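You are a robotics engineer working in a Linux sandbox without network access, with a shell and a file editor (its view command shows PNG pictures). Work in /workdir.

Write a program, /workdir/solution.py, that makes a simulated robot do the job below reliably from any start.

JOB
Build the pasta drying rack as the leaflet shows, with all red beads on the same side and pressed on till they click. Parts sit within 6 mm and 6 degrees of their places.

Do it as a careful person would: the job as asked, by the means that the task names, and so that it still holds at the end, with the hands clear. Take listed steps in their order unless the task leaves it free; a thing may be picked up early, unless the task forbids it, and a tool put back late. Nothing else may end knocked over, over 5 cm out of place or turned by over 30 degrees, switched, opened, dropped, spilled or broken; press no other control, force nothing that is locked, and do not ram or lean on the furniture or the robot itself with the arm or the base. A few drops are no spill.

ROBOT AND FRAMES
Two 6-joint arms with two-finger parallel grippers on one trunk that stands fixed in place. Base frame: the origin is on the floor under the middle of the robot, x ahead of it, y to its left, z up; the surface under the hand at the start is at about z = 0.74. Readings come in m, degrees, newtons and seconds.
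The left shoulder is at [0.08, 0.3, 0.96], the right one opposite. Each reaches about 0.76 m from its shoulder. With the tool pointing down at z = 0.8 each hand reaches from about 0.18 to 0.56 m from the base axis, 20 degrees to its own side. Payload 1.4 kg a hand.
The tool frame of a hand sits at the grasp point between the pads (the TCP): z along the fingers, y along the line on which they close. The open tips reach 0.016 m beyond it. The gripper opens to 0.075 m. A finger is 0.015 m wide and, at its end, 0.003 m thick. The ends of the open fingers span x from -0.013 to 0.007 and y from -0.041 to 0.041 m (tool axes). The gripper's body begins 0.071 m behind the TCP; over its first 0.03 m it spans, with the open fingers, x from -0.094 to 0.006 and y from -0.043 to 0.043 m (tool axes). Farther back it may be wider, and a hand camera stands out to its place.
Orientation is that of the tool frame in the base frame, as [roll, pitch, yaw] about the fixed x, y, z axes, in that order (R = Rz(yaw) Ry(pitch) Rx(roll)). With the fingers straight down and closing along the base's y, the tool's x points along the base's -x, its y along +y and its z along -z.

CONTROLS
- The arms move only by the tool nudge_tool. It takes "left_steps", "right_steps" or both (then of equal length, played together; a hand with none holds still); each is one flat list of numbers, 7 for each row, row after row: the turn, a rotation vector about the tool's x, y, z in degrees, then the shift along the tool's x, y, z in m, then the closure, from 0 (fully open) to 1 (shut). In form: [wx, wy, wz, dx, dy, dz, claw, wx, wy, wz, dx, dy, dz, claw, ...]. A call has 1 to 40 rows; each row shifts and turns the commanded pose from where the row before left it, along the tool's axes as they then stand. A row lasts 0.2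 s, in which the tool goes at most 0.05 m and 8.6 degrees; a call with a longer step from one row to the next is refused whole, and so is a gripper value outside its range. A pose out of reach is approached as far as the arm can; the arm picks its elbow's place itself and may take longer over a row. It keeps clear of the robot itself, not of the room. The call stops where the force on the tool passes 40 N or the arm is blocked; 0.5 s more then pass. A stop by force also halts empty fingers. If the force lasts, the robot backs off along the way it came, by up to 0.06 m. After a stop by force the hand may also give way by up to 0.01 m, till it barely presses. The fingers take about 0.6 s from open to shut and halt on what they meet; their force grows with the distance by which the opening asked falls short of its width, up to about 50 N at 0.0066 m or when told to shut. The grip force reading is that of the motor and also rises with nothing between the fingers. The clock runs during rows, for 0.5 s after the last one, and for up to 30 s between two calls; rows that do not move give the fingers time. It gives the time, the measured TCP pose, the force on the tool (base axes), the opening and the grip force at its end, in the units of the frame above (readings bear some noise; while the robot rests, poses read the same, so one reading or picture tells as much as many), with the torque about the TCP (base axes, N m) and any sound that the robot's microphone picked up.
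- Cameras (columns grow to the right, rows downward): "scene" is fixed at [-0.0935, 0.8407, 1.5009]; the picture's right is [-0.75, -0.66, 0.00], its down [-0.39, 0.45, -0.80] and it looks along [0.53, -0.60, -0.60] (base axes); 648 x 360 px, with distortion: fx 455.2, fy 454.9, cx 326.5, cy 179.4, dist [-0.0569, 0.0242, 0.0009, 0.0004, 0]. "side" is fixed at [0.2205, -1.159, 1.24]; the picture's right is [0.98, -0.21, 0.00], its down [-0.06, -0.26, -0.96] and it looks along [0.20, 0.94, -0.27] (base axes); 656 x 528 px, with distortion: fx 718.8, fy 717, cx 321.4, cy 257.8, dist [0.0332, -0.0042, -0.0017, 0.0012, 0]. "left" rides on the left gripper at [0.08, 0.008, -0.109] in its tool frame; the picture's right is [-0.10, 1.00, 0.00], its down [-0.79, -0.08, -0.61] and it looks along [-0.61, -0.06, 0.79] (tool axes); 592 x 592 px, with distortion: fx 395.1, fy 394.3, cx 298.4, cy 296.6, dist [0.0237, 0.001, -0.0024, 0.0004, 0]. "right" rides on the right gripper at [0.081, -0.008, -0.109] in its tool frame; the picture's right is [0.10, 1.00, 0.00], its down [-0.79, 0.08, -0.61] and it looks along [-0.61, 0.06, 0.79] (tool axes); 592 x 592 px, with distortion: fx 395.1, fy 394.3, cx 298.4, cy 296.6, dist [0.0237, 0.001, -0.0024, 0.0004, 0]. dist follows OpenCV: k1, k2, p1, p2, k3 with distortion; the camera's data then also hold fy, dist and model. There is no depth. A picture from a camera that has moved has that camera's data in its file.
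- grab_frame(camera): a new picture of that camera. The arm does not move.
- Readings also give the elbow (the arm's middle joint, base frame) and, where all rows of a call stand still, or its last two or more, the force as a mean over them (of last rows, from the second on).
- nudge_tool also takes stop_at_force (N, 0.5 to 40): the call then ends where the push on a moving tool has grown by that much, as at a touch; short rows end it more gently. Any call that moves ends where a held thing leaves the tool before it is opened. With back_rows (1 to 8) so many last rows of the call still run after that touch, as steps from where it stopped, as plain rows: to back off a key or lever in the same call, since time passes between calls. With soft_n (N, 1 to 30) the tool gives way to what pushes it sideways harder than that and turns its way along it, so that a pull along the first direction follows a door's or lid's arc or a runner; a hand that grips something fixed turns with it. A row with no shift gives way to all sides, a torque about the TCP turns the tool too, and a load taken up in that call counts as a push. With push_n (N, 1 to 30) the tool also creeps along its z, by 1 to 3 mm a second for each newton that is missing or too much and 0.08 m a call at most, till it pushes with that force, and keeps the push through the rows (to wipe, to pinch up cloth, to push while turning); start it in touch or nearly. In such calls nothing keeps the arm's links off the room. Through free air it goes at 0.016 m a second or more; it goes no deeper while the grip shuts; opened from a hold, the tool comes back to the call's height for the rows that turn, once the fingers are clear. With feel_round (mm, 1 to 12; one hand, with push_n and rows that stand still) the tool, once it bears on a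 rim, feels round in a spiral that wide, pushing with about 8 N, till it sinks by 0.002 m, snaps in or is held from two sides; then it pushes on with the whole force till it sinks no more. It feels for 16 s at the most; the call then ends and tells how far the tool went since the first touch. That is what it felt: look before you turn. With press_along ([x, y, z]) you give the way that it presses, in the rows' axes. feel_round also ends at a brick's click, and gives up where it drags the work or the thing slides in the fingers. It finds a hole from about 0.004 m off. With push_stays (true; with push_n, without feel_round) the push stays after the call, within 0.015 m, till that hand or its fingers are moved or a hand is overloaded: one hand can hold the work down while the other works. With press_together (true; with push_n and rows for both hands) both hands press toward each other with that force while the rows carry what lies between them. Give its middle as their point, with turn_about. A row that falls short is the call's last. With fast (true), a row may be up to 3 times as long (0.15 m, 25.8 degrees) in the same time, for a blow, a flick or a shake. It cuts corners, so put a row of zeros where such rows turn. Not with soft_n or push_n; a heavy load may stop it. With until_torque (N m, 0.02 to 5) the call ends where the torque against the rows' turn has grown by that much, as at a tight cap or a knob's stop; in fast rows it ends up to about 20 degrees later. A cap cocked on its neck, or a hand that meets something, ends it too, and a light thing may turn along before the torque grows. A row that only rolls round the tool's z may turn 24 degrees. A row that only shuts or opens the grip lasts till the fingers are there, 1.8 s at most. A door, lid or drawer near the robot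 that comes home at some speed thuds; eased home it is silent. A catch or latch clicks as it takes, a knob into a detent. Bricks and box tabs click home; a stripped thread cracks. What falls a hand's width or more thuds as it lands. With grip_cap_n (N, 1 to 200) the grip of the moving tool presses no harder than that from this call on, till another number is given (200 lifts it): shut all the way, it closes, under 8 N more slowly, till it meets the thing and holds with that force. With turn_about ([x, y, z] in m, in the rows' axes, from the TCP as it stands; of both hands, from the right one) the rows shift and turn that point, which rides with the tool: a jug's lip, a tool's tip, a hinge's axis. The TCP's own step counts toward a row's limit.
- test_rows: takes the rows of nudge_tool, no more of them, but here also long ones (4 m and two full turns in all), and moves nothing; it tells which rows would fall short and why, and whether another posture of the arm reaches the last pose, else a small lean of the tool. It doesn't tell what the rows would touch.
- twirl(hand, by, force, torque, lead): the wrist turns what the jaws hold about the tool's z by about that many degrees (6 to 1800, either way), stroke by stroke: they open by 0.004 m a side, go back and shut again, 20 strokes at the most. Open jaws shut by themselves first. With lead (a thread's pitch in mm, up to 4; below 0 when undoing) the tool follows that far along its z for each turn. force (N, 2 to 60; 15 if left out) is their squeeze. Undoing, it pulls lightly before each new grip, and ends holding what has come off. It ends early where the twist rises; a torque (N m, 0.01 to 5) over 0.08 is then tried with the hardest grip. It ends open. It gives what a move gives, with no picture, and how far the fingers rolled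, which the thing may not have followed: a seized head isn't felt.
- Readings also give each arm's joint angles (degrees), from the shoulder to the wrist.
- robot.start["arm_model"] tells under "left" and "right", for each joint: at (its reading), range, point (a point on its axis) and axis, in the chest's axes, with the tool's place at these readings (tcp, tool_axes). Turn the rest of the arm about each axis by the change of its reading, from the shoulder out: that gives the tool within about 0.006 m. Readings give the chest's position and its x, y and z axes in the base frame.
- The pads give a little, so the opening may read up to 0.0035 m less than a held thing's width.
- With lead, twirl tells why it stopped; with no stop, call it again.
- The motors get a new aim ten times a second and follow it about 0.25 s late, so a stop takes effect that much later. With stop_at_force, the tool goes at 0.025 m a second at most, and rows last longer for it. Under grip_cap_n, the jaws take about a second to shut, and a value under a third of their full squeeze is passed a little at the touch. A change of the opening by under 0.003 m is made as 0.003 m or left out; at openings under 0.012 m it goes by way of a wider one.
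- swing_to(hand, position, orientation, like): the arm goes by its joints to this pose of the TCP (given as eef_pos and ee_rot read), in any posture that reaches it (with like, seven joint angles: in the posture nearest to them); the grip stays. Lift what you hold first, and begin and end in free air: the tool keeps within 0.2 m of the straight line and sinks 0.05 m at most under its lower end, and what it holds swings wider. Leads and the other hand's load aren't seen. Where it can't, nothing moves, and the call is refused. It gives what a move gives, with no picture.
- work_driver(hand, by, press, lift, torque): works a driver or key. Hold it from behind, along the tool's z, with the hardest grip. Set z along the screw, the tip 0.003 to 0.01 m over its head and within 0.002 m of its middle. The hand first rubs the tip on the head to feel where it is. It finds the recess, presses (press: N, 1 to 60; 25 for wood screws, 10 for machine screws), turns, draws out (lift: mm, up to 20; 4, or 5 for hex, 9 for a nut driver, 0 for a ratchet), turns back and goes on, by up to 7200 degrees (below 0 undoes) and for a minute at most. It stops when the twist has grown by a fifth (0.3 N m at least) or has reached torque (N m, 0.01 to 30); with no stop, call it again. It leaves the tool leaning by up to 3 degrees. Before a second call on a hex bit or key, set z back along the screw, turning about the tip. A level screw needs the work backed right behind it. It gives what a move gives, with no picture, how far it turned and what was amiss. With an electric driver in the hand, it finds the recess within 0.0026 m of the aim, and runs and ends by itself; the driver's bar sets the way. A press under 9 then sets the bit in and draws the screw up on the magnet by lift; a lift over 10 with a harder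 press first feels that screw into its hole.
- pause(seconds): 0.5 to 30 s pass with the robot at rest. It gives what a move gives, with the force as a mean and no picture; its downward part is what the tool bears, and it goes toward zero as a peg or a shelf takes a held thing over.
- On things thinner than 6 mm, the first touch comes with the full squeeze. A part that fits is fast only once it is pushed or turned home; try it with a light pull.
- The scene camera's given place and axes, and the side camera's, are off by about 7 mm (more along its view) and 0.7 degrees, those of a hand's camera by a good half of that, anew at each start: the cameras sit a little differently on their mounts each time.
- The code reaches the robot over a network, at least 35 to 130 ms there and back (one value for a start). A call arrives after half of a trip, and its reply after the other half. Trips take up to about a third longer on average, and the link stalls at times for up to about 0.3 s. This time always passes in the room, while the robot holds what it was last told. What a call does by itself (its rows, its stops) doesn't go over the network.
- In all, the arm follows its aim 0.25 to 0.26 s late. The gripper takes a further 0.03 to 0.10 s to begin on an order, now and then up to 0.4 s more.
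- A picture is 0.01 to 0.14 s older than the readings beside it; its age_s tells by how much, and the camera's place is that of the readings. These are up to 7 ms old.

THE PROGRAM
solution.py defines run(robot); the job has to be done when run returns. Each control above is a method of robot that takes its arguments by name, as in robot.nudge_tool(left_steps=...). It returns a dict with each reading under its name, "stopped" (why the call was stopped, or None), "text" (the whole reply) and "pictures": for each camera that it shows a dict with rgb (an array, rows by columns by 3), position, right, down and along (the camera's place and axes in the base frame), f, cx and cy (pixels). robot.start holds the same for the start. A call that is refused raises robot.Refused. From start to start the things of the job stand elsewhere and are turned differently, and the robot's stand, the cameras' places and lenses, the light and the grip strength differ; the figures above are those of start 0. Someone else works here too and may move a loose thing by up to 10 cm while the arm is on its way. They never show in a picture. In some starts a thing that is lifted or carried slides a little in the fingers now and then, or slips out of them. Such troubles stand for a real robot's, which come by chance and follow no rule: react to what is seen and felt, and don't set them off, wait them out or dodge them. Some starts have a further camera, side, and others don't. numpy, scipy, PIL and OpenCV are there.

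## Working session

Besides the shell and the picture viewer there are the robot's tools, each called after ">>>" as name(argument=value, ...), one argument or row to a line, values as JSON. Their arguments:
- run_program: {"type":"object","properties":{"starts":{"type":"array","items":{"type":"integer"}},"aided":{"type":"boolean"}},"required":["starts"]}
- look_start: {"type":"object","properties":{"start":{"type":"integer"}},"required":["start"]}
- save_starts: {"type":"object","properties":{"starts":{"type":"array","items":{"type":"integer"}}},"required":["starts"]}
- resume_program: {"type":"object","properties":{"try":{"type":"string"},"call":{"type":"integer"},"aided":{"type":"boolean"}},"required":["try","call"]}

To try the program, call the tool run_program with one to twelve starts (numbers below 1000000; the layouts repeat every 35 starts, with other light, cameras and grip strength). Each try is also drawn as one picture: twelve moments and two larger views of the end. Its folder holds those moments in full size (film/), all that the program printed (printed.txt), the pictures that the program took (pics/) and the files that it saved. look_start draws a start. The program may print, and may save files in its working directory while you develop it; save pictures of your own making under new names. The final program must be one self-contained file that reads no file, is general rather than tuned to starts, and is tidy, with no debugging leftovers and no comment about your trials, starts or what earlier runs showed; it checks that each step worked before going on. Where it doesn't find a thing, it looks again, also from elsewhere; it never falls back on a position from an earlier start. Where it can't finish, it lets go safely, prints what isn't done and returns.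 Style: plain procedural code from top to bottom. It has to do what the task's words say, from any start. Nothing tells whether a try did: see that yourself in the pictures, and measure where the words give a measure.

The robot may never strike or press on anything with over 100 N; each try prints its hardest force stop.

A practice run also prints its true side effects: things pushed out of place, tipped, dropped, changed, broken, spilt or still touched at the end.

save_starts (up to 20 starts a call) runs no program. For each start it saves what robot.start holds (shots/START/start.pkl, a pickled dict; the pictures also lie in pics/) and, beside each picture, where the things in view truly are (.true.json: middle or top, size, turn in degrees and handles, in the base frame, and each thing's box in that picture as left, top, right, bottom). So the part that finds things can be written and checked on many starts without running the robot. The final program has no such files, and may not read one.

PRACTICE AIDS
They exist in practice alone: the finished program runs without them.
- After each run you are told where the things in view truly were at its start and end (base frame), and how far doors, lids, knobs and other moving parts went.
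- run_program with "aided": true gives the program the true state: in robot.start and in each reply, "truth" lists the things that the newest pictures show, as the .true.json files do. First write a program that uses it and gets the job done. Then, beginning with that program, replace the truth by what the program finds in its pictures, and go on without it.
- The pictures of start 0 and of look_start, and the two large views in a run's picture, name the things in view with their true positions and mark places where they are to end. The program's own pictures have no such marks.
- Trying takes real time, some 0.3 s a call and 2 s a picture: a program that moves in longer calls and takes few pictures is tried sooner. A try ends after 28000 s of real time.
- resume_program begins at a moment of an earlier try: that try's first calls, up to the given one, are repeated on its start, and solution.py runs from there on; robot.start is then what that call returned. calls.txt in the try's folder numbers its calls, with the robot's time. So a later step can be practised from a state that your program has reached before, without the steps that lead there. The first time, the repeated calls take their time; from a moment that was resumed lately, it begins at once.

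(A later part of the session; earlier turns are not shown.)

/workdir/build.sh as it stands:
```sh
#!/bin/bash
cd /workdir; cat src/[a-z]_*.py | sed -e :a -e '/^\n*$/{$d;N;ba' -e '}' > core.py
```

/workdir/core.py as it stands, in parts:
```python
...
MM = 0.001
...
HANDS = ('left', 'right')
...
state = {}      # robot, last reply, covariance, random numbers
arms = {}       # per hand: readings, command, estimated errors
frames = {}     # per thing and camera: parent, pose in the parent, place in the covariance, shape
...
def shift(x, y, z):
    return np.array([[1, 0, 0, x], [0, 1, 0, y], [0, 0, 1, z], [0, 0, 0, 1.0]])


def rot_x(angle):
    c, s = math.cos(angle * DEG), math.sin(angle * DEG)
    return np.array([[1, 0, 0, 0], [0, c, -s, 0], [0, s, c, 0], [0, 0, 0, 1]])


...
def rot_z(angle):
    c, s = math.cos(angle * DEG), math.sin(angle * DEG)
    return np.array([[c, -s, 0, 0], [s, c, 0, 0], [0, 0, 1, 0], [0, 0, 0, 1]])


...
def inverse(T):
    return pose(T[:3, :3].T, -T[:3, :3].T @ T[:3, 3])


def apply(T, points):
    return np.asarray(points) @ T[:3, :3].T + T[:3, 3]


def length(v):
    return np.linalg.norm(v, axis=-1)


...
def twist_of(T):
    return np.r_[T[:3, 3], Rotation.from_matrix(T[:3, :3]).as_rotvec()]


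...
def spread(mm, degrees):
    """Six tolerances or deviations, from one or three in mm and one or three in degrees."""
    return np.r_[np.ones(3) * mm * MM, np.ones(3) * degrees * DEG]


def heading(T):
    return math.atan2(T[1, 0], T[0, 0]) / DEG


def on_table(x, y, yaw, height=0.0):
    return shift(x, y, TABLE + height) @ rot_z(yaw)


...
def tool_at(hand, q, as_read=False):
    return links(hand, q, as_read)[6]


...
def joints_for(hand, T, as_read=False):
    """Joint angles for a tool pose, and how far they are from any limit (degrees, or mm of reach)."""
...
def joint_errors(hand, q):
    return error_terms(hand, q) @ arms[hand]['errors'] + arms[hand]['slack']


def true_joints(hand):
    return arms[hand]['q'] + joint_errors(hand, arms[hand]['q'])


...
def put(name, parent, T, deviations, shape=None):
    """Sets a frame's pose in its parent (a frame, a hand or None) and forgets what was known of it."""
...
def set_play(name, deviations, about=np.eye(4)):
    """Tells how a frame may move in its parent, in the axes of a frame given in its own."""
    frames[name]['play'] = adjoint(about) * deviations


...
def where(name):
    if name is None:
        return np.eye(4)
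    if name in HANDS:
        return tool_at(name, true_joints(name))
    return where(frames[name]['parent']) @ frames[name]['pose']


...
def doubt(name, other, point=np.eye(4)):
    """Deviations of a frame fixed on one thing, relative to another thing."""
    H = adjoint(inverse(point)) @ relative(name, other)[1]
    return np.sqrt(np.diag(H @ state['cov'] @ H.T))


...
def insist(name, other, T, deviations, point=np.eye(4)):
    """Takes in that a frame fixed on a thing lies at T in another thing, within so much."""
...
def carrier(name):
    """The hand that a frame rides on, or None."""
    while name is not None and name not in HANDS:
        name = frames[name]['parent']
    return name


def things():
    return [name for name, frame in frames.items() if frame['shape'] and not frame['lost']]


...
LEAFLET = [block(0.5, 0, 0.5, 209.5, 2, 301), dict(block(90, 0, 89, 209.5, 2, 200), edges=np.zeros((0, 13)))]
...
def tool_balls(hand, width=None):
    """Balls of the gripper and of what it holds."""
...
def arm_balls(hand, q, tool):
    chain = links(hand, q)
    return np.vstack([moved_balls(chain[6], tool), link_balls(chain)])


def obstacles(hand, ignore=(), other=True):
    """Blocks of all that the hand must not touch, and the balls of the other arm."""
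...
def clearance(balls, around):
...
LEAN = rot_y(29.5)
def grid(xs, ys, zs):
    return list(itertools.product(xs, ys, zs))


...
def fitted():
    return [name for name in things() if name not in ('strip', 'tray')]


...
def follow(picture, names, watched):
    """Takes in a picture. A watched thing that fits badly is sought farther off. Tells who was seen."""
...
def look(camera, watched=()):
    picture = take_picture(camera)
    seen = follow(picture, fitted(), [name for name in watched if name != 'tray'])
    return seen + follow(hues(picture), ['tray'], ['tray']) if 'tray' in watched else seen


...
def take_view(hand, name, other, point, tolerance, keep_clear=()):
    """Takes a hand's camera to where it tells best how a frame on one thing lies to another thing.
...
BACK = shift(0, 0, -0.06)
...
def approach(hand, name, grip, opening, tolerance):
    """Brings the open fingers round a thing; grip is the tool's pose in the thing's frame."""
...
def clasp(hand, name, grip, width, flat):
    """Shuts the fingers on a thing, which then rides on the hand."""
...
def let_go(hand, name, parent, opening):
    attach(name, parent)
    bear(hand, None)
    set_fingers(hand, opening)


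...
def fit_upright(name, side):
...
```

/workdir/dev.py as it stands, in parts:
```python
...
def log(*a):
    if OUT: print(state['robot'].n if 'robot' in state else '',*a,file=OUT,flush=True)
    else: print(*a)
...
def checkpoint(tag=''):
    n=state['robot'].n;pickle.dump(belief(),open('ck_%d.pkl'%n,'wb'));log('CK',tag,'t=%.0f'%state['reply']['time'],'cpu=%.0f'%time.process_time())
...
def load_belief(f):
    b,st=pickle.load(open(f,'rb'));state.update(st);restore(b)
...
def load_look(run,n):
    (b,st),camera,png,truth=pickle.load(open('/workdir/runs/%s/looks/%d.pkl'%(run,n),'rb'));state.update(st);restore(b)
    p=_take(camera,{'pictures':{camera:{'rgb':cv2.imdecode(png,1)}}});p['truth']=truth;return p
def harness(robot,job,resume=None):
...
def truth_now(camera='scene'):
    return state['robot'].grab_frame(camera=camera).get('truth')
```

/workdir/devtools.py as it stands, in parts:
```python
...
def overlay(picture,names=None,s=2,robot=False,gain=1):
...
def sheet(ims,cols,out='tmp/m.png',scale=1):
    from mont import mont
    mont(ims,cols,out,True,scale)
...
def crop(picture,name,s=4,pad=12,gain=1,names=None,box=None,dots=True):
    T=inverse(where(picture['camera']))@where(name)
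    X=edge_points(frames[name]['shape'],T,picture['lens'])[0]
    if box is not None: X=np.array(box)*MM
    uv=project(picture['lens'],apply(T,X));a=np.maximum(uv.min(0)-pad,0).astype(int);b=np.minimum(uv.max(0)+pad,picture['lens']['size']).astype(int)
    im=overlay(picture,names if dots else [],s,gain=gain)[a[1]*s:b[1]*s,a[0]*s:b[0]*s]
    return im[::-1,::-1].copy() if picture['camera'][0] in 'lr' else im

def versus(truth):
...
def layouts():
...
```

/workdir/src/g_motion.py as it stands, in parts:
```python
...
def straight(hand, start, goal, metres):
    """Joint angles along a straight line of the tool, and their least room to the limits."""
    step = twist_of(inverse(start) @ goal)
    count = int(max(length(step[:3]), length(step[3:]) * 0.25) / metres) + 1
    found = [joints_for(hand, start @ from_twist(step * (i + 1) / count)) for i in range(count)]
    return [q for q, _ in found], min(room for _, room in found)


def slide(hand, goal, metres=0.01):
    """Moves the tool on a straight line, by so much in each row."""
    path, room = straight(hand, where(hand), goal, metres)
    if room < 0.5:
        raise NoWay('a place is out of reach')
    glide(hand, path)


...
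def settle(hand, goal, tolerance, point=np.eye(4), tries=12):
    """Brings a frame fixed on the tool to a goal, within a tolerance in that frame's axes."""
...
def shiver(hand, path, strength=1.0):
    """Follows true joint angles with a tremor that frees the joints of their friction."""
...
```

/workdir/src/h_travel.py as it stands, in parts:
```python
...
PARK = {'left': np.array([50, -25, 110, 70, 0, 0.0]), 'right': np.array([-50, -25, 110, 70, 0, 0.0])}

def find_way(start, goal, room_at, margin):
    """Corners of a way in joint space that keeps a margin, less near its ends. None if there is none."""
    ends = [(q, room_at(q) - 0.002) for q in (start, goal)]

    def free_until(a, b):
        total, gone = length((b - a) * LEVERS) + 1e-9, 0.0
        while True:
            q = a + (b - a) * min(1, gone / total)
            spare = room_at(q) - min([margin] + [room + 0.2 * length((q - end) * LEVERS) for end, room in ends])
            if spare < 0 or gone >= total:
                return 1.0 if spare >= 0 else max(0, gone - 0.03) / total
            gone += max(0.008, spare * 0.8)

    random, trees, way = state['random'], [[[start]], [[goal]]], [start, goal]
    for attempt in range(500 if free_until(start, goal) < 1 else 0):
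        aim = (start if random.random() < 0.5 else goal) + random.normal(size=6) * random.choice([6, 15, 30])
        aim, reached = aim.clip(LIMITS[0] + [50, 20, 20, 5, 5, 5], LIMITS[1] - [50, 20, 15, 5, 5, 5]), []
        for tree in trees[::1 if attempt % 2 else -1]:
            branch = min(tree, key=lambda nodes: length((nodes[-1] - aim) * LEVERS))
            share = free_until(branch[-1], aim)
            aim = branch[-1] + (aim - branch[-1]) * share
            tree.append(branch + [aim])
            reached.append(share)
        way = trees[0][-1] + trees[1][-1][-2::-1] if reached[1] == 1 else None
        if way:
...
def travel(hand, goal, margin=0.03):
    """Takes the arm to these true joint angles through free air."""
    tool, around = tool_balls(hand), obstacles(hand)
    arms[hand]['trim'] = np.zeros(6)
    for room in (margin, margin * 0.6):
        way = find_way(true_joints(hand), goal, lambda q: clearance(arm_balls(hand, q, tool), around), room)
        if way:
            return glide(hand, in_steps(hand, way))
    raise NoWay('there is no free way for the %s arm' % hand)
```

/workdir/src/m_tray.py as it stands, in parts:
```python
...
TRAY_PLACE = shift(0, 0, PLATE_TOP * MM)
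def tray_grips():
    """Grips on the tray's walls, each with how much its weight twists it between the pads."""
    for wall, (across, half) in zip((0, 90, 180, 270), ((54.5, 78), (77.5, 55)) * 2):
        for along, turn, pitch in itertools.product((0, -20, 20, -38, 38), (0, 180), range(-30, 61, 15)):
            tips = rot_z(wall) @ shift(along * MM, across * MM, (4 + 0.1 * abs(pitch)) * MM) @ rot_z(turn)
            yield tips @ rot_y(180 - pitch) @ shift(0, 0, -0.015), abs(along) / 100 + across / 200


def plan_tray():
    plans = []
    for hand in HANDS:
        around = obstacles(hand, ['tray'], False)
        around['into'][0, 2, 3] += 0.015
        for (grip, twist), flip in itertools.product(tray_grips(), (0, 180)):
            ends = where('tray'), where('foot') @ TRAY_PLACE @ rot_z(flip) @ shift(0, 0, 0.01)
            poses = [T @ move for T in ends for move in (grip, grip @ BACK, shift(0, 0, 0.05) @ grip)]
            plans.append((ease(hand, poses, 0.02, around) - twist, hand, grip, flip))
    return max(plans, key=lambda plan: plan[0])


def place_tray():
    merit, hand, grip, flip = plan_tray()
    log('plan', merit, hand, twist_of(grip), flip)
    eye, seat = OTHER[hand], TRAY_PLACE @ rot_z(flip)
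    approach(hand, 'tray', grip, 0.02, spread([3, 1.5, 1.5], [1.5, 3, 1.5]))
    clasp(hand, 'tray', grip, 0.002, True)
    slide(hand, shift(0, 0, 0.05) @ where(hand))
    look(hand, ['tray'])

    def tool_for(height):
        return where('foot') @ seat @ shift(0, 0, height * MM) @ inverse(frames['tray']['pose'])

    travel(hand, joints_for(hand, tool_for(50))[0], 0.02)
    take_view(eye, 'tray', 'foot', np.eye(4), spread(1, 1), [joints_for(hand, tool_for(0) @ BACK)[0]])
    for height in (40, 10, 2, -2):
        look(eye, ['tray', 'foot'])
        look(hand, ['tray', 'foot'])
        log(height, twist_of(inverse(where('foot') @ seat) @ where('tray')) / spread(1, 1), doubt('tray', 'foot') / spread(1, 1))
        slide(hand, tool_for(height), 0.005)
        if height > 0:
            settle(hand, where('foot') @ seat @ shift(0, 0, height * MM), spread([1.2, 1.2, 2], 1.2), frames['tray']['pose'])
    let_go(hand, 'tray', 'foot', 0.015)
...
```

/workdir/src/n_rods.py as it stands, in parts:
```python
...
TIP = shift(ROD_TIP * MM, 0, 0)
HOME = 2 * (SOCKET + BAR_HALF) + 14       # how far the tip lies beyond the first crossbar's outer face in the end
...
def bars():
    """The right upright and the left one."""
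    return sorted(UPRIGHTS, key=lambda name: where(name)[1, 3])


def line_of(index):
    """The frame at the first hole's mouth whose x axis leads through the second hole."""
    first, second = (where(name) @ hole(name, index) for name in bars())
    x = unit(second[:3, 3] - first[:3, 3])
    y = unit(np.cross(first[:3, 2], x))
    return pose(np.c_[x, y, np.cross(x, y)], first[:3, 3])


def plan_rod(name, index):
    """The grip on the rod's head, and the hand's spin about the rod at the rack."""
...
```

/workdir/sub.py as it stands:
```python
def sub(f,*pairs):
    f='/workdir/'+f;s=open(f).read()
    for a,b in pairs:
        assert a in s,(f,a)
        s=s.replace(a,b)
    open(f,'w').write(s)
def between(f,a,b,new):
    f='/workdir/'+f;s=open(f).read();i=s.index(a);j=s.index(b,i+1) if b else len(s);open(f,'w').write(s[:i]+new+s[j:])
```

View /workdir/tmp/m.png

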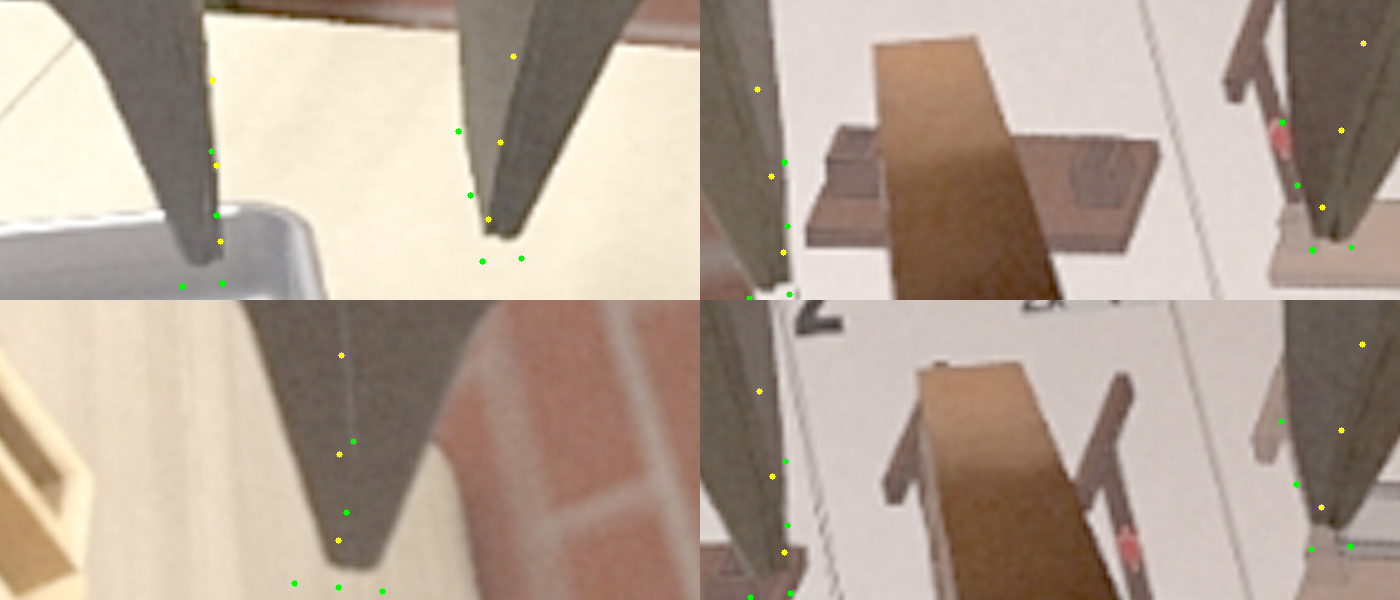

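```bash
cd /workdir && python - <<'E'
from sub import *
sub('src/m_tray.py',("(4 + 0.1 * abs(pitch))","(7.5 + 0.08 * abs(pitch))"),("spread([3, 1.5, 1.5], [1.5, 3, 1.5])","spread([3, 2, 2], [1.5, 3, 1.5])"))
sub('src/h_travel.py',("def find_way(start, goal,","def find_way(hand, start, goal,"),("find_way(true_joints(hand)","find_way(hand, true_joints(hand)"),
("""        aim = (start if random.random() < 0.5 else goal) + random.normal(size=6) * random.choice([6, 15, 30])
""","""        aim, size = start if random.random() < 0.5 else goal, random.choice([6, 15, 30])
        if random.random() < 0.5:
            aim = joints_for(hand, shift(*(random.normal(size=3) + [-0.5, 0, 0.3]) * size * 0.004) @ tool_at(hand, aim))[0]
        else:
            aim = aim + random.normal(size=6) * size
"""))
open('/workdir/src/n_rods.py','a').write('''def insert_rod(name, index):
    merit, pitch, grip, spin, _ = plan_rod(name, index)
    log('plan', merit, pitch, spin)
    first, second = bars()
    approach('right', name, grip, 0.034, spread([1.2, 1, 1.2], [1.5, 2, 1]))
    clasp('right', name, grip, 0.023, False)
    insist(name, 'right', np.eye(4) @ inverse(grip) @ TIP, spread([50, 1, 50], 50), TIP)
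    slide('right', shift(0, 0, 0.05) @ where('right'))
    look('right', [name])

    def tip_at(depth):
        turn = (inverse(line_of(index)) @ where(name))[:3, :3]
        return line_of(index) @ shift(depth * MM, 0, 0) @ rot_x(spin)

    def tool_for(depth):
        return tip_at(depth) @ inverse(frames[name]['pose'] @ TIP)

    def report(tag):
        log(tag, twist_of(inverse(line_of(index)) @ where(name) @ TIP @ rot_x(-spin)) / spread(1, 1),
            doubt(name, first if tag[0] == 'a' else second, TIP) / spread(1, 1), (inverse(grip) @ inverse(frames[name]['pose']))[:3, 3] * 0)

    travel('right', joints_for('right', tool_for(-40))[0])
    take_view('left', name, first, TIP, spread([3, 0.5, 0.5], 1), [joints_for('right', tool_for(d))[0] for d in (0, 120)])
    look('left', [name, first])
    look('right', [name, first])
    report('a0')
    slide('right', tool_for(-10), 0.005)
    checkpoint('before hole')
    for depth in (-7, -4):
        ok = settle('right', tip_at(depth), spread([1.5, 0.4, 0.4], [3, 0.5, 0.5]), frames[name]['pose'] @ TIP)
        report('a settle %s' % ok)
        look('left', [name, first])
        look('right', [name, first])
        report('a look')
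    settle('right', tip_at(-3), spread([1.5, 0.4, 0.4], [3, 0.5, 0.5]), frames[name]['pose'] @ TIP)
    checkpoint('at hole')
    for depth in (4, 12, 30):
        shiver('right', straight('right', where('right'), tool_for(depth), 0.001)[0] + [joints_for('right', tool_for(depth))[0]] * 4)
        report('a shiver')
        look('left', [name, first])
        report('a look')
    slide('right', tool_for(190), 0.006)
    report('b slide')
    take_view('left', name, second, TIP, spread([3, 0.5, 0.5], 1), [joints_for('right', tool_for(HOME))[0]])
    look('left', [name, first, second])
    look('right', [name, first, second])
    report('b look')
    checkpoint('before second')
    for depth in (202, 206):
        ok = settle('right', tip_at(depth), spread([1.5, 0.4, 0.4], [3, 0.3, 0.3]), frames[name]['pose'] @ TIP)
        report('b settle %s' % ok)
        look('left', [name, first, second])
        report('b look')
    settle('right', tip_at(207), spread([1.5, 0.4, 0.4], [3, 0.3, 0.3]), frames[name]['pose'] @ TIP)
    for depth in (214, 222, 232):
        shiver('right', straight('right', where('right'), tool_for(depth), 0.001)[0] + [joints_for('right', tool_for(depth))[0]] * 4)
        report('b shiver')
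        look('left', [name, first, second])
        report('b look')
    let_go('right', name, first, 0.034)
    slide('right', where('right') @ BACK)
    set_play(name, spread([5, 0.3, 0.3], [0, 0.2, 0.2]))
    look('right', [name, first, second])
    report('b end')


''')
E
./build.sh; cat > solution.py <<'E'
import sys
sys.path.insert(0,'/workdir')
from dev import *
def job():
    travel('right',PARK['right'])
    core.place_tray();checkpoint('tray')
    travel('left',PARK['left']);log(versus(truth_now()))
    core.insert_rod('rod 5',0);checkpoint('rod')
def run(robot): harness(robot,job,'019_start26/ck_96.pkl')
E
```

```text
(no output)
```

>>> resume_program(
  try="019_start26",
  call=96,
  aided=true,
)

```text
start 26: the program ran to its end; ended at 233 s after 11 calls; force stops 0; side effects: tallarin tray is still touched; picture: runs/020_start26/film.png
truly, at the start (base frame, m): pasta rack foot middle [0.535, 0.07, 0.766], turned -99.0 degrees; flour tray middle [0.455, 0.516, 0.749], turned 112.0 degrees; rack upright middle [0.558, 0.335, 0.867], turned -99.0 degrees; rack upright middle [0.548, 0.272, 0.867], turned -99.0 degrees; drying rod middle [0.528, -0.192, 0.763], turned -71.0 degrees; drying rod middle [0.542, -0.23, 0.763], turned -71.0 degrees; drying rod middle [0.555, -0.268, 0.763], turned -71.0 degrees; drying rod middle [0.568, -0.306, 0.763], turned -71.0 degrees; drying rod middle [0.581, -0.343, 0.763], turned -71.0 degrees; drying rod middle [0.594, -0.381, 0.763], turned -71.0 degrees; end bead middle [0.354, 0.197, 0.757], turned -179.0 degrees; end bead middle [0.355, 0.143, 0.757], turned -179.0 degrees; end bead middle [0.357, 0.089, 0.757], turned -179.0 degrees; end bead middle [0.358, 0.035, 0.757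], turned -179.0 degrees; end bead middle [0.359, -0.019, 0.757], turned -179.0 degrees; end bead middle [0.362, -0.073, 0.757], turned 2.0 degrees
truly, at the end (base frame, m): pasta rack foot middle [0.535, 0.07, 0.766], turned -99.0 degrees; flour tray middle [0.454, 0.515, 0.792], turned 112.0 degrees; rack upright middle [0.519, -0.033, 0.873], turned -99.0 degrees; rack upright middle [0.551, 0.174, 0.873], turned -99.0 degrees; drying rod middle [0.528, -0.192, 0.763], turned -71.0 degrees; drying rod middle [0.542, -0.23, 0.763], turned -71.0 degrees; drying rod middle [0.555, -0.268, 0.763], turned -71.0 degrees; drying rod middle [0.568, -0.306, 0.763], turned -71.0 degrees; drying rod middle [0.581, -0.343, 0.763], turned -71.0 degrees; drying rod middle [0.594, -0.381, 0.763], turned -71.0 degrees; end bead middle [0.354, 0.197, 0.757], turned -179.0 degrees; end bead middle [0.355, 0.143, 0.757], turned -179.0 degrees; end bead middle [0.357, 0.089, 0.757], turned -179.0 degrees; end bead middle [0.358, 0.035, 0.757], turned -179.0 degrees; end bead middle [0.359, -0.019, 0.757], turned -179.0 degrees; end bead middle [0.362, -0.073, 0.757], turned 2.0 degrees
```

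```bash
cd /workdir && tail -4 runs/020_start26/out.txt | cut -c1-150; cat > t3.py <<'E'
from dev import *
load_belief('runs/020_start26/ck_107.pkl')
h='left';tool,around=tool_balls(h),obstacles(h);print(len(tool))
for dx in (0,-.03,-.06,-.09,-.12,-.15,-.2,-.25):
  o=[]
  for ht in (30,50,80):
    T=shift(dx,0,0)@where('foot') @ TRAY_PLACE @ rot_z(180) @ shift(0, 0, ht * MM) @ inverse(frames['tray']['pose'])
    q,r=joints_for(h,T);o.append('%.0f %.0f'%(r,clearance(arm_balls(h,q,tool),around)*1000))
  print(dx,o,q)
E
python t3.py
```

```text
    raise NoWay('there is no free way for the %s arm' % hand)
core.NoWay: there is no free way for the left arm

107 CK end t=232 cpu=19
312
0 ['43 8', '39 16', '34 13'] [-26.12  42.71  73.33  54.35 -28.9   70.21]
-0.03 ['48 4', '45 15', '39 9'] [-27.87  36.23  84.26  48.95 -28.6   68.24]
-0.06 ['52 0', '50 10', '44 4'] [-29.86  30.35  93.71  44.33 -28.22  66.02]
-0.09 ['55 9', '54 15', '48 1'] [-32.11  24.85 102.12  40.25 -27.74  63.52]
-0.12 ['57 19', '57 21', '51 16'] [-34.69  19.58 109.72  36.62 -27.14  60.7 ]
-0.15 ['53 19', '55 32', '55 42'] [-37.66  14.48 116.63  33.35 -26.38  57.48]
-0.2 ['43 19', '45 39', '48 69'] [-43.67   6.24 126.81  28.67 -24.63  51.11]
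-0.25 ['34 20', '36 25', '40 37'] [-51.36  -1.63 135.34  24.9  -22.02  43.24]
```

```bash
cd /workdir && python - <<'E'
from sub import *
sub('src/h_travel.py',("(margin, margin * 0.6)","(margin, margin * 0.6, margin * 0.3)"))
sub('src/m_tray.py',("""            ends = where('tray'), where('foot') @ TRAY_PLACE @ rot_z(flip) @ shift(0, 0, 0.01)
            poses = [T @ move for T in ends for move in (grip, grip @ BACK, shift(0, 0, 0.05) @ grip)]
""","""            poses = [where('tray') @ move for move in (grip, grip @ BACK, shift(0, 0, 0.05) @ grip)]
            poses += [tray_way(out, height) @ rot_z(flip) @ grip for out, height in ((0, 5), (0, 45), (50, 45), (90, 45), (150, 45))]
"""),("def plan_tray","""def tray_way(out, height):
    \"\"\"The tray's pose so many mm toward the robot from its place, and above it.\"\"\"
    return where('foot') @ TRAY_PLACE @ shift(0, math.copysign(out * MM, -where('foot')[0, 1]), height * MM)


def plan_tray"""),
("""    travel(hand, joints_for(hand, tool_for(50))[0], 0.02)
""","""    travel(hand, joints_for(hand, tray_way(150, 45) @ rot_z(flip) @ inverse(frames['tray']['pose']))[0])
    look(hand, ['tray', 'foot'])
    slide(hand, tool_for(45), 0.007)
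"""))
E
cat > dry.py <<'E'
"""Runs the steps without a robot, to test the planning."""
from dev import *
def at(hand,q): arms[hand]['q']=q-joint_errors(hand,q-joint_errors(hand,q))
core.glide=lambda hand,path:at(hand,path[-1])
core.shiver=lambda hand,path,*a,**k:at(hand,path[-1])
def settle_(hand,goal,tol,point=np.eye(4),tries=0): at(hand,joints_for(hand,goal@inverse(point))[0]);return True
core.settle=settle_
W={'upright':.016,'tray':.003,'rod':.023,'bead':.023,'foot':.039}
def fingers(hand,w):
    if w==0:
        d={n:min(length(apply(where(n),p)-where(hand)[:3,3]) for p in {'upright':[(0,0,.215)],'tray':[(0,.05,0),(0,-.05,0),(.07,0,0),(-.07,0,0)],'foot':[(.105,0,.04),(-.105,0,.04)]}.get(n.split()[0],[(0,0,0)])) for n in things() if n.split()[0] in W}
        w=W[min(d,key=d.get).split()[0]]
    arms[hand]['width']=w;arms[hand]['closure']=1-w/.075
core.set_fingers=fingers
core.look=lambda camera,watched=():list(things())
core.checkpoint=lambda *a:None
core.log=lambda *a:None
_travel=core.travel
def travel_(hand,*a):
    if not any(carrier(n)==hand for n in things()): arms[hand]['width']=(1-arms[hand]['closure'])*.075
    _travel(hand,*a)
core.travel=travel_
def dry_layouts(which=None):
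    for s in layouts():
        if which and s not in which: continue
        F=where('foot')[:3,3];a=-40 if s==30 else 0
        put('stand',None,on_table(F[0],F[1],a)@shift(.2 if abs(heading(where('foot'))%180-90)<30 else .22,0,0),spread(1,1));put('leaflet','stand',LEAN,spread(1,1),LEAFLET)
        for h in HANDS: arms[h]['q']=PARK[h].copy();arms[h]['width']=0;arms[h]['closure']=1
        state['cov']*=.05;state['reply']={'left_ft_force':0,'right_ft_force':0}
        yield s
E
./build.sh; cat > t3.py <<'E'
from dry import *
for s in dry_layouts([26]):
    t=time.time();core.log=print
    core.fit_upright('upright 0',1);core.travel('right',PARK['right']);core.fit_upright('upright 1',-1);core.travel('right',PARK['right'])
    core.place_tray();core.travel('left',PARK['left']);core.log=lambda *a:None;core.insert_rod('rod 5',0);print(time.time()-t)
E
python t3.py | grep -E "plan|^[0-9.]+$|Err|line" | cut -c1-150
```

```text
plan 2.0139749113464838 left [-0.   -0.01  0.22 -1.7   1.7   0.79] 0
plan 2.264360965907195 left [ 0.    0.    0.22 -1.82  1.82  0.66] 0
plan 1.7436223450586712 left [-0.   -0.05  0.02  0.    2.88 -0.  ] 0
30.565497875213623
```

>>> resume_program(
  try="019_start26",
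  call=96,
  aided=true,
)

```text
start 26: the program ran to its end; ended at 456 s after 118 calls; force stops 0; side effects: tallarin upright is still touched; picture: runs/021_start26/film.png
truly, at the start (base frame, m): pasta rack foot middle [0.535, 0.07, 0.766], turned -99.0 degrees; flour tray middle [0.455, 0.516, 0.749], turned 112.0 degrees; rack upright middle [0.558, 0.335, 0.867], turned -99.0 degrees; rack upright middle [0.548, 0.272, 0.867], turned -99.0 degrees; drying rod middle [0.528, -0.192, 0.763], turned -71.0 degrees; drying rod middle [0.542, -0.23, 0.763], turned -71.0 degrees; drying rod middle [0.555, -0.268, 0.763], turned -71.0 degrees; drying rod middle [0.568, -0.306, 0.763], turned -71.0 degrees; drying rod middle [0.581, -0.343, 0.763], turned -71.0 degrees; drying rod middle [0.594, -0.381, 0.763], turned -71.0 degrees; end bead middle [0.354, 0.197, 0.757], turned -179.0 degrees; end bead middle [0.355, 0.143, 0.757], turned -179.0 degrees; end bead middle [0.357, 0.089, 0.757], turned -179.0 degrees; end bead middle [0.358, 0.035, 0.757], turned -179.0 degrees; end bead middle [0.359, -0.019, 0.757], turned -179.0 degrees; end bead middle [0.362, -0.073, 0.757], turned 2.0 degrees
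truly, at the end (base frame, m): pasta rack foot middle [0.581, 0.097, 0.766], turned -74.0 degrees; flour tray middle [0.581, 0.098, 0.767], turned -74.0 degrees; rack upright middle [0.61, -0.004, 0.873], turned -74.0 degrees; rack upright middle [0.553, 0.198, 0.873], turned -75.0 degrees; drying rod middle [0.73, 0.041, 0.749], turned 4.0 degrees; drying rod middle [0.542, -0.23, 0.763], turned -71.0 degrees; drying rod middle [0.555, -0.268, 0.763], turned -71.0 degrees; drying rod middle [0.568, -0.306, 0.763], turned -71.0 degrees; drying rod middle [0.581, -0.344, 0.763], turned -71.0 degrees; drying rod middle [0.595, -0.381, 0.763], turned -71.0 degrees; end bead middle [0.354, 0.197, 0.757], turned -179.0 degrees; end bead middle [0.355, 0.143, 0.757], turned -179.0 degrees; end bead middle [0.357, 0.089, 0.757], turned -179.0 degrees; end bead middle [0.358, 0.035, 0.757], turned -179.0 degrees; end bead middle [0.359, -0.019, 0.757], turned -179.0 degrees; end bead middle [0.362, -0.073, 0.757], turned 2.0 degrees
```

```bash
cd /workdir && cat > o.sh <<'E'
#!/bin/bash
# o.sh [run] : shows the log of a run
d=${1:-$(ls -d runs/* | tail -1 | cut -d/ -f2)}; sed -e 's/  */ /g' -e 's/\[ /[/g' runs/$d/out.txt | cut -c1-${W:-140}
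E
chmod +x o.sh; ./o.sh
```

```text
98 plan 1.8125023603994141 left [0. 0.05 0.02 -3.11 0. 0.41] 180
100 look left tray:0.76/198 d1.7/0.3
102 look left tray:0.80/177 d0.3/0.0
104 look left tray:0.80/176 d0.1/0.0
105 width 0.0025 [0.35 -0.56 -0.36 0.05 -0.03 0.04] [0.1 -0.4 -1.32 0.08 -0.04 0.03]
107 look left tray:0.92/149 d1.1/0.8
110 look left foot:1.00/17 d0.3/0.1
110 look left tray:0.79/148 d0.3/0.4
113 look right foot:0.66/93 d0.6/0.0
113 look right tray:0.78/58 d4.5/1.2
114 look left foot:1.00/45 d0.2/0.0
114 look left tray:0.88/151 d4.9/1.6
114 40 [-3.75 3.59 42.34 0.75 0.47 -0.61] [0.47 0.16 0.54 0.39 0.24 0.18]
117 look right foot:0.66/96 d0.2/0.0
117 look right tray:0.79/58 d4.8/1.6
118 look left foot:1.00/51 d0.1/0.0
118 look left tray:0.86/151 d3.8/1.3
118 10 [0.89 0.01 39.45 -0.01 -0.54 0.13] [0.47 0.16 0.53 0.39 0.24 0.18]
120 look right foot:0.54/121 d0.0/0.0
120 look right tray:0.79/57 d3.7/1.3
121 look left foot:0.87/79 d0.4/0.0
121 look left tray:0.79/150 d4.1/1.7
121 2 [-0.75 2.96 9.07 1.21 -0.1 0.04] [0.52 0.17 0.6 0.51 0.27 0.2 ]
123 look right foot:0.52/115 d0.1/0.0
123 look right tray:0.94/52 d3.5/1.3
124 look left foot:0.99/78 d1.8/0.3
124 look left tray:0.79/151 d3.3/1.2
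124 -2 [-3.28 -0.23 2.1 -0.42 0.31 0.13] [0.59 0.16 0.5 0.39 0.25 0.19]
128 look right foot:0.55/141 d1.0/0.2
128 look right tray:0.91/67 d1.5/0.5
129 look left foot:0.70/166 d0.3/0.0
129 look left tray:0.93/138 d0.3/0.3
129 end [1.11 0.09 -0.27 0.03 -0.25 -0.17]
129 CK tray t=288 cpu=18
132 foot(-1,1,-0) tray(0,-0,-0) upri(-1,-0,-1) rod(-2,0,0) bead(0,-4,0)
132 plan 1.576197100781665 35 -30
134 look right rod5:0.82/94 d0.1/0.0
136 look right rod5:0.83/93 d0.1/0.0
141 look right rod5:0.76/91 d0.2/0.1
142 width 0.0215 [-0.73 -0.85 -0.2 -0.68 -0.61 -0.11] [-0.68 -0.83 -0.32 -0.68 -0.62 -0.11]
144 look right rod5:0.75/69 d0.9/0.6
148 look left rod5:0.87/55 d0.0/0.1 upright0:0.94/431 d0.0/0.0
149 look right rod5:0.92/66 d0.6/0.1 upright0:0.74/106 d0.7/6.7
149 a0 [-40.57 2.39 -2.16 -0.13 0.33 -0.16] [4.34 1.45 1.51 1.42 1.8 1.83] [-0. 0. -0.]
150 CK before hole t=350 cpu=26
153 a settle True [-7.52 0.2 -0.36 -0.37 0.05 0.22] [4.45 0.95 1.2 1.43 1.81 1.82] [-0. 0. -0.]
154 look left rod5:0.80/55 d0.1/0.0 upright0:0.96/432 d0.6/6.7
155 look right rod5:0.94/67 d0.4/0.0 upright0:0.74/115 d0.4/0.1
155 a look [-4.57 -0.2 -0.05 -0.13 -0.09 0.6 ] [0.7 0.3 0.79 1.36 0.36 0.27] [0. 0. -0.]
155 a settle True [-4.57 -0.2 -0.05 -0.13 -0.09 0.6 ] [0.7 0.3 0.79 1.36 0.36 0.27] [0. 0. -0.]
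156 look left rod5:0.76/55 d0.1/0.0 upright0:0.95/431 d0.1/0.0
157 look right rod5:0.96/67 d0.2/0.0 upright0:0.73/114 d0.2/0.1
157 a look [-4.47 -0.3 -0.22 -0.11 -0.09 0.61] [0.63 0.27 0.77 1.32 0.31 0.23] [0. 0. -0.]
157 CK at hole t=354 cpu=27
158 a shiver [3.64 3.42 -4.46 0.84 -0.15 0.36] [0.83 0.62 1.04 1.32 0.34 0.24] [0. 0. -0.]
159 look left rod5:0.89/56 d0.1/0.0 upright0:0.96/429 d0.1/1.1
159 a look [1.98 3.61 -4.27 0.79 -0.13 0.29] [0.92 0.35 1.24 1.33 0.38 0.27] [0. 0. -0.]
160 a shiver [5.99 -0.34 -9.05 0.96 0.6 -0.77] [0.98 0.64 1.37 1.33 0.39 0.28] [0. 0. -0.]
161 look left rod5:0.86/58 d0.3/1.3 upright0:0.94/449 d0.1/1.7
161 a look [2.21 2.3 -3.71 0.87 -0.6 -0.39] [2.13 0.66 5.69 1.5 1.35 0.31] [0. 0. -0.]
162 a shiver [7.2 -10.81 -15.06 1.27 2.08 -3.08] [2.15 0.9 5.8 1.5 1.36 0.32] [0. 0. -0.]
163 look left rod5:0.86/64 d1.0/2.8 upright0:0.93/458 d3.0/1.6
163 a look [2.91 1.91 -2.66 -0.09 0.1 -3.8 ] [6.98 0.46 6.49 3.15 1.69 0.37] [-0. 0. -0.]
164 b slide [188.05 0.61 -5.31 0.35 0.37 -0.19] [6.97 1.1 6.62 3.14 1.66 0.23] [-0. 0. -0.]
166 look left rod5:0.23/30 d0.0/0.0 upright0:0.24/17 d0.0/0.0 upright1:0.11/334 d0.0/0.0
167 look right rod5:0.49/53 d0.0/0.0 upright0:0.11/235 d0.0/0.0 upright1:0.20/103 d0.0/0.0
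167 b look [189.03 0.83 -4.9 0.28 0.41 -0.14] [6.98 1.14 6.7 3.14 1.67 0.26] [-0. 0. -0.]
167 CK before second t=390 cpu=32
179 b settle False [201.33 2.65 -3.33 -0.63 0.55 -0.18] [6.98 1.18 6.7 3.14 1.67 0.26] [-0. 0. -0.]
180 look left rod5:0.16/31 d0.0/0.0 upright0:0.18/22 d0.0/0.0 upright1:0.09/339 d0.0/0.0
180 b look [201.33 2.65 -3.33 -0.63 0.55 -0.18] [6.98 1.19 6.73 3.14 1.68 0.27] [-0. 0. -0.]
192 b settle False [206.07 0.63 -0.79 -1.67 -0.18 0.1 ] [6.98 1.23 6.73 3.14 1.68 0.27] [-0. 0. -0.]
193 look left rod5:0.18/33 d0.0/0.0 upright0:0.12/26 d0.0/0.0 upright1:0.15/342 d0.0/0.0
193 b look [206.07 0.63 -0.79 -1.67 -0.18 0.1 ] [6.99 1.25 6.77 3.15 1.69 0.28] [-0. 0. -0.]
206 b shiver [209.01 1.01 3.2 -0.35 0.05 -0.14] [6.99 1.26 6.77 3.15 1.69 0.28] [-0. 0. -0.]
207 look left rod5:0.17/29 d0.0/0.0 upright0:0.22/27 d0.0/0.0 upright1:0.12/345 d0.0/0.0
207 b look [209.01 1.01 3.2 -0.35 0.05 -0.14] [6.99 1.28 6.8 3.15 1.69 0.29] [-0. 0. -0.]
208 b shiver [217.68 1.57 2.05 -0.1 0.2 -0.04] [6.99 1.29 6.81 3.15 1.69 0.29] [-0. 0. -0.]
209 look left rod5:0.19/37 d0.0/0.0 upright0:0.14/29 d0.0/0.0 upright1:0.12/345 d0.0/0.0
209 b look [217.68 1.57 2.05 -0.1 0.2 -0.04] [7. 1.3 6.84 3.15 1.7 0.3 ] [-0. 0. -0.]
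210 b shiver [228.91 0.71 -1.94 -0.09 0.54 -0.1 ] [7. 1.31 6.84 3.15 1.7 0.3 ] [-0. 0. -0.]
211 look left rod5:0.09/46 d0.0/0.0 upright0:0.20/30 d0.0/0.0 upright1:0.13/336 d0.0/0.0
211 b look [228.91 0.71 -1.94 -0.09 0.54 -0.1 ] [7. 1.33 6.88 3.15 1.71 0.31] [-0. 0. -0.]
212 >> heard: thud
214 look right rod5:0.26/82 d0.0/0.0 upright0:0.13/382 d0.0/0.0 upright1:0.16/112 d0.0/0.0
214 b end [228.91 0.71 -1.94 -0.09 0.54 -0.1 ] [7.01 1.37 6.89 3.15 1.71 0.33] [0. 0. 0.]
214 CK rod t=456 cpu=36
214 CK end t=456 cpu=36
```

```bash
cd /workdir && cat > t3.py <<'E'
from dev import *
ims=[];ims2=[]
for n in (156,157,159):
    p=load_look('021_start26',n);follow(p,fitted(),['rod 5','upright 0'])
    if n<159: ims.append(overlay(p,['rod 5','upright 0','upright 1'],1))
    im=crop(p,'rod 5',6,6,1.5,names=['rod 5','upright 0'],box=grid((215,275),(-15,15),(-15,15)));ims2.append(cv2.resize(im,None,fx=400/max(im.shape),fy=400/max(im.shape)))
    print([(t['centre'],t['yaw'],t['tilt']) for t in p['truth'] if 'rod' in t['name'] and t['centre'][2]>.8],apply(where('rod 5'),[.12,0,0])*1000)
sheet(ims,2,'tmp/a.png');sheet(ims2,3,'tmp/b.png')
a,b=cv2.imread('tmp/a.png'),cv2.imread('tmp/b.png');w=max(a.shape[1],b.shape[1]);cv2.imwrite('tmp/m.png',np.vstack([np.pad(x,((0,0),(0,w-x.shape[1]),(0,0))) for x in(a,b)]))
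E
python t3.py | grep -v look
```

```text
[([0.598, -0.19, 0.971], -8.0, 90)] [ 597.87 -189.54  971.84]
[([0.598, -0.19, 0.971], -8.0, 90)] [ 597.96 -189.38  971.74]
[([0.595, -0.183, 0.966], -8.0, 90)] [ 594.98 -180.63  967.31]
```

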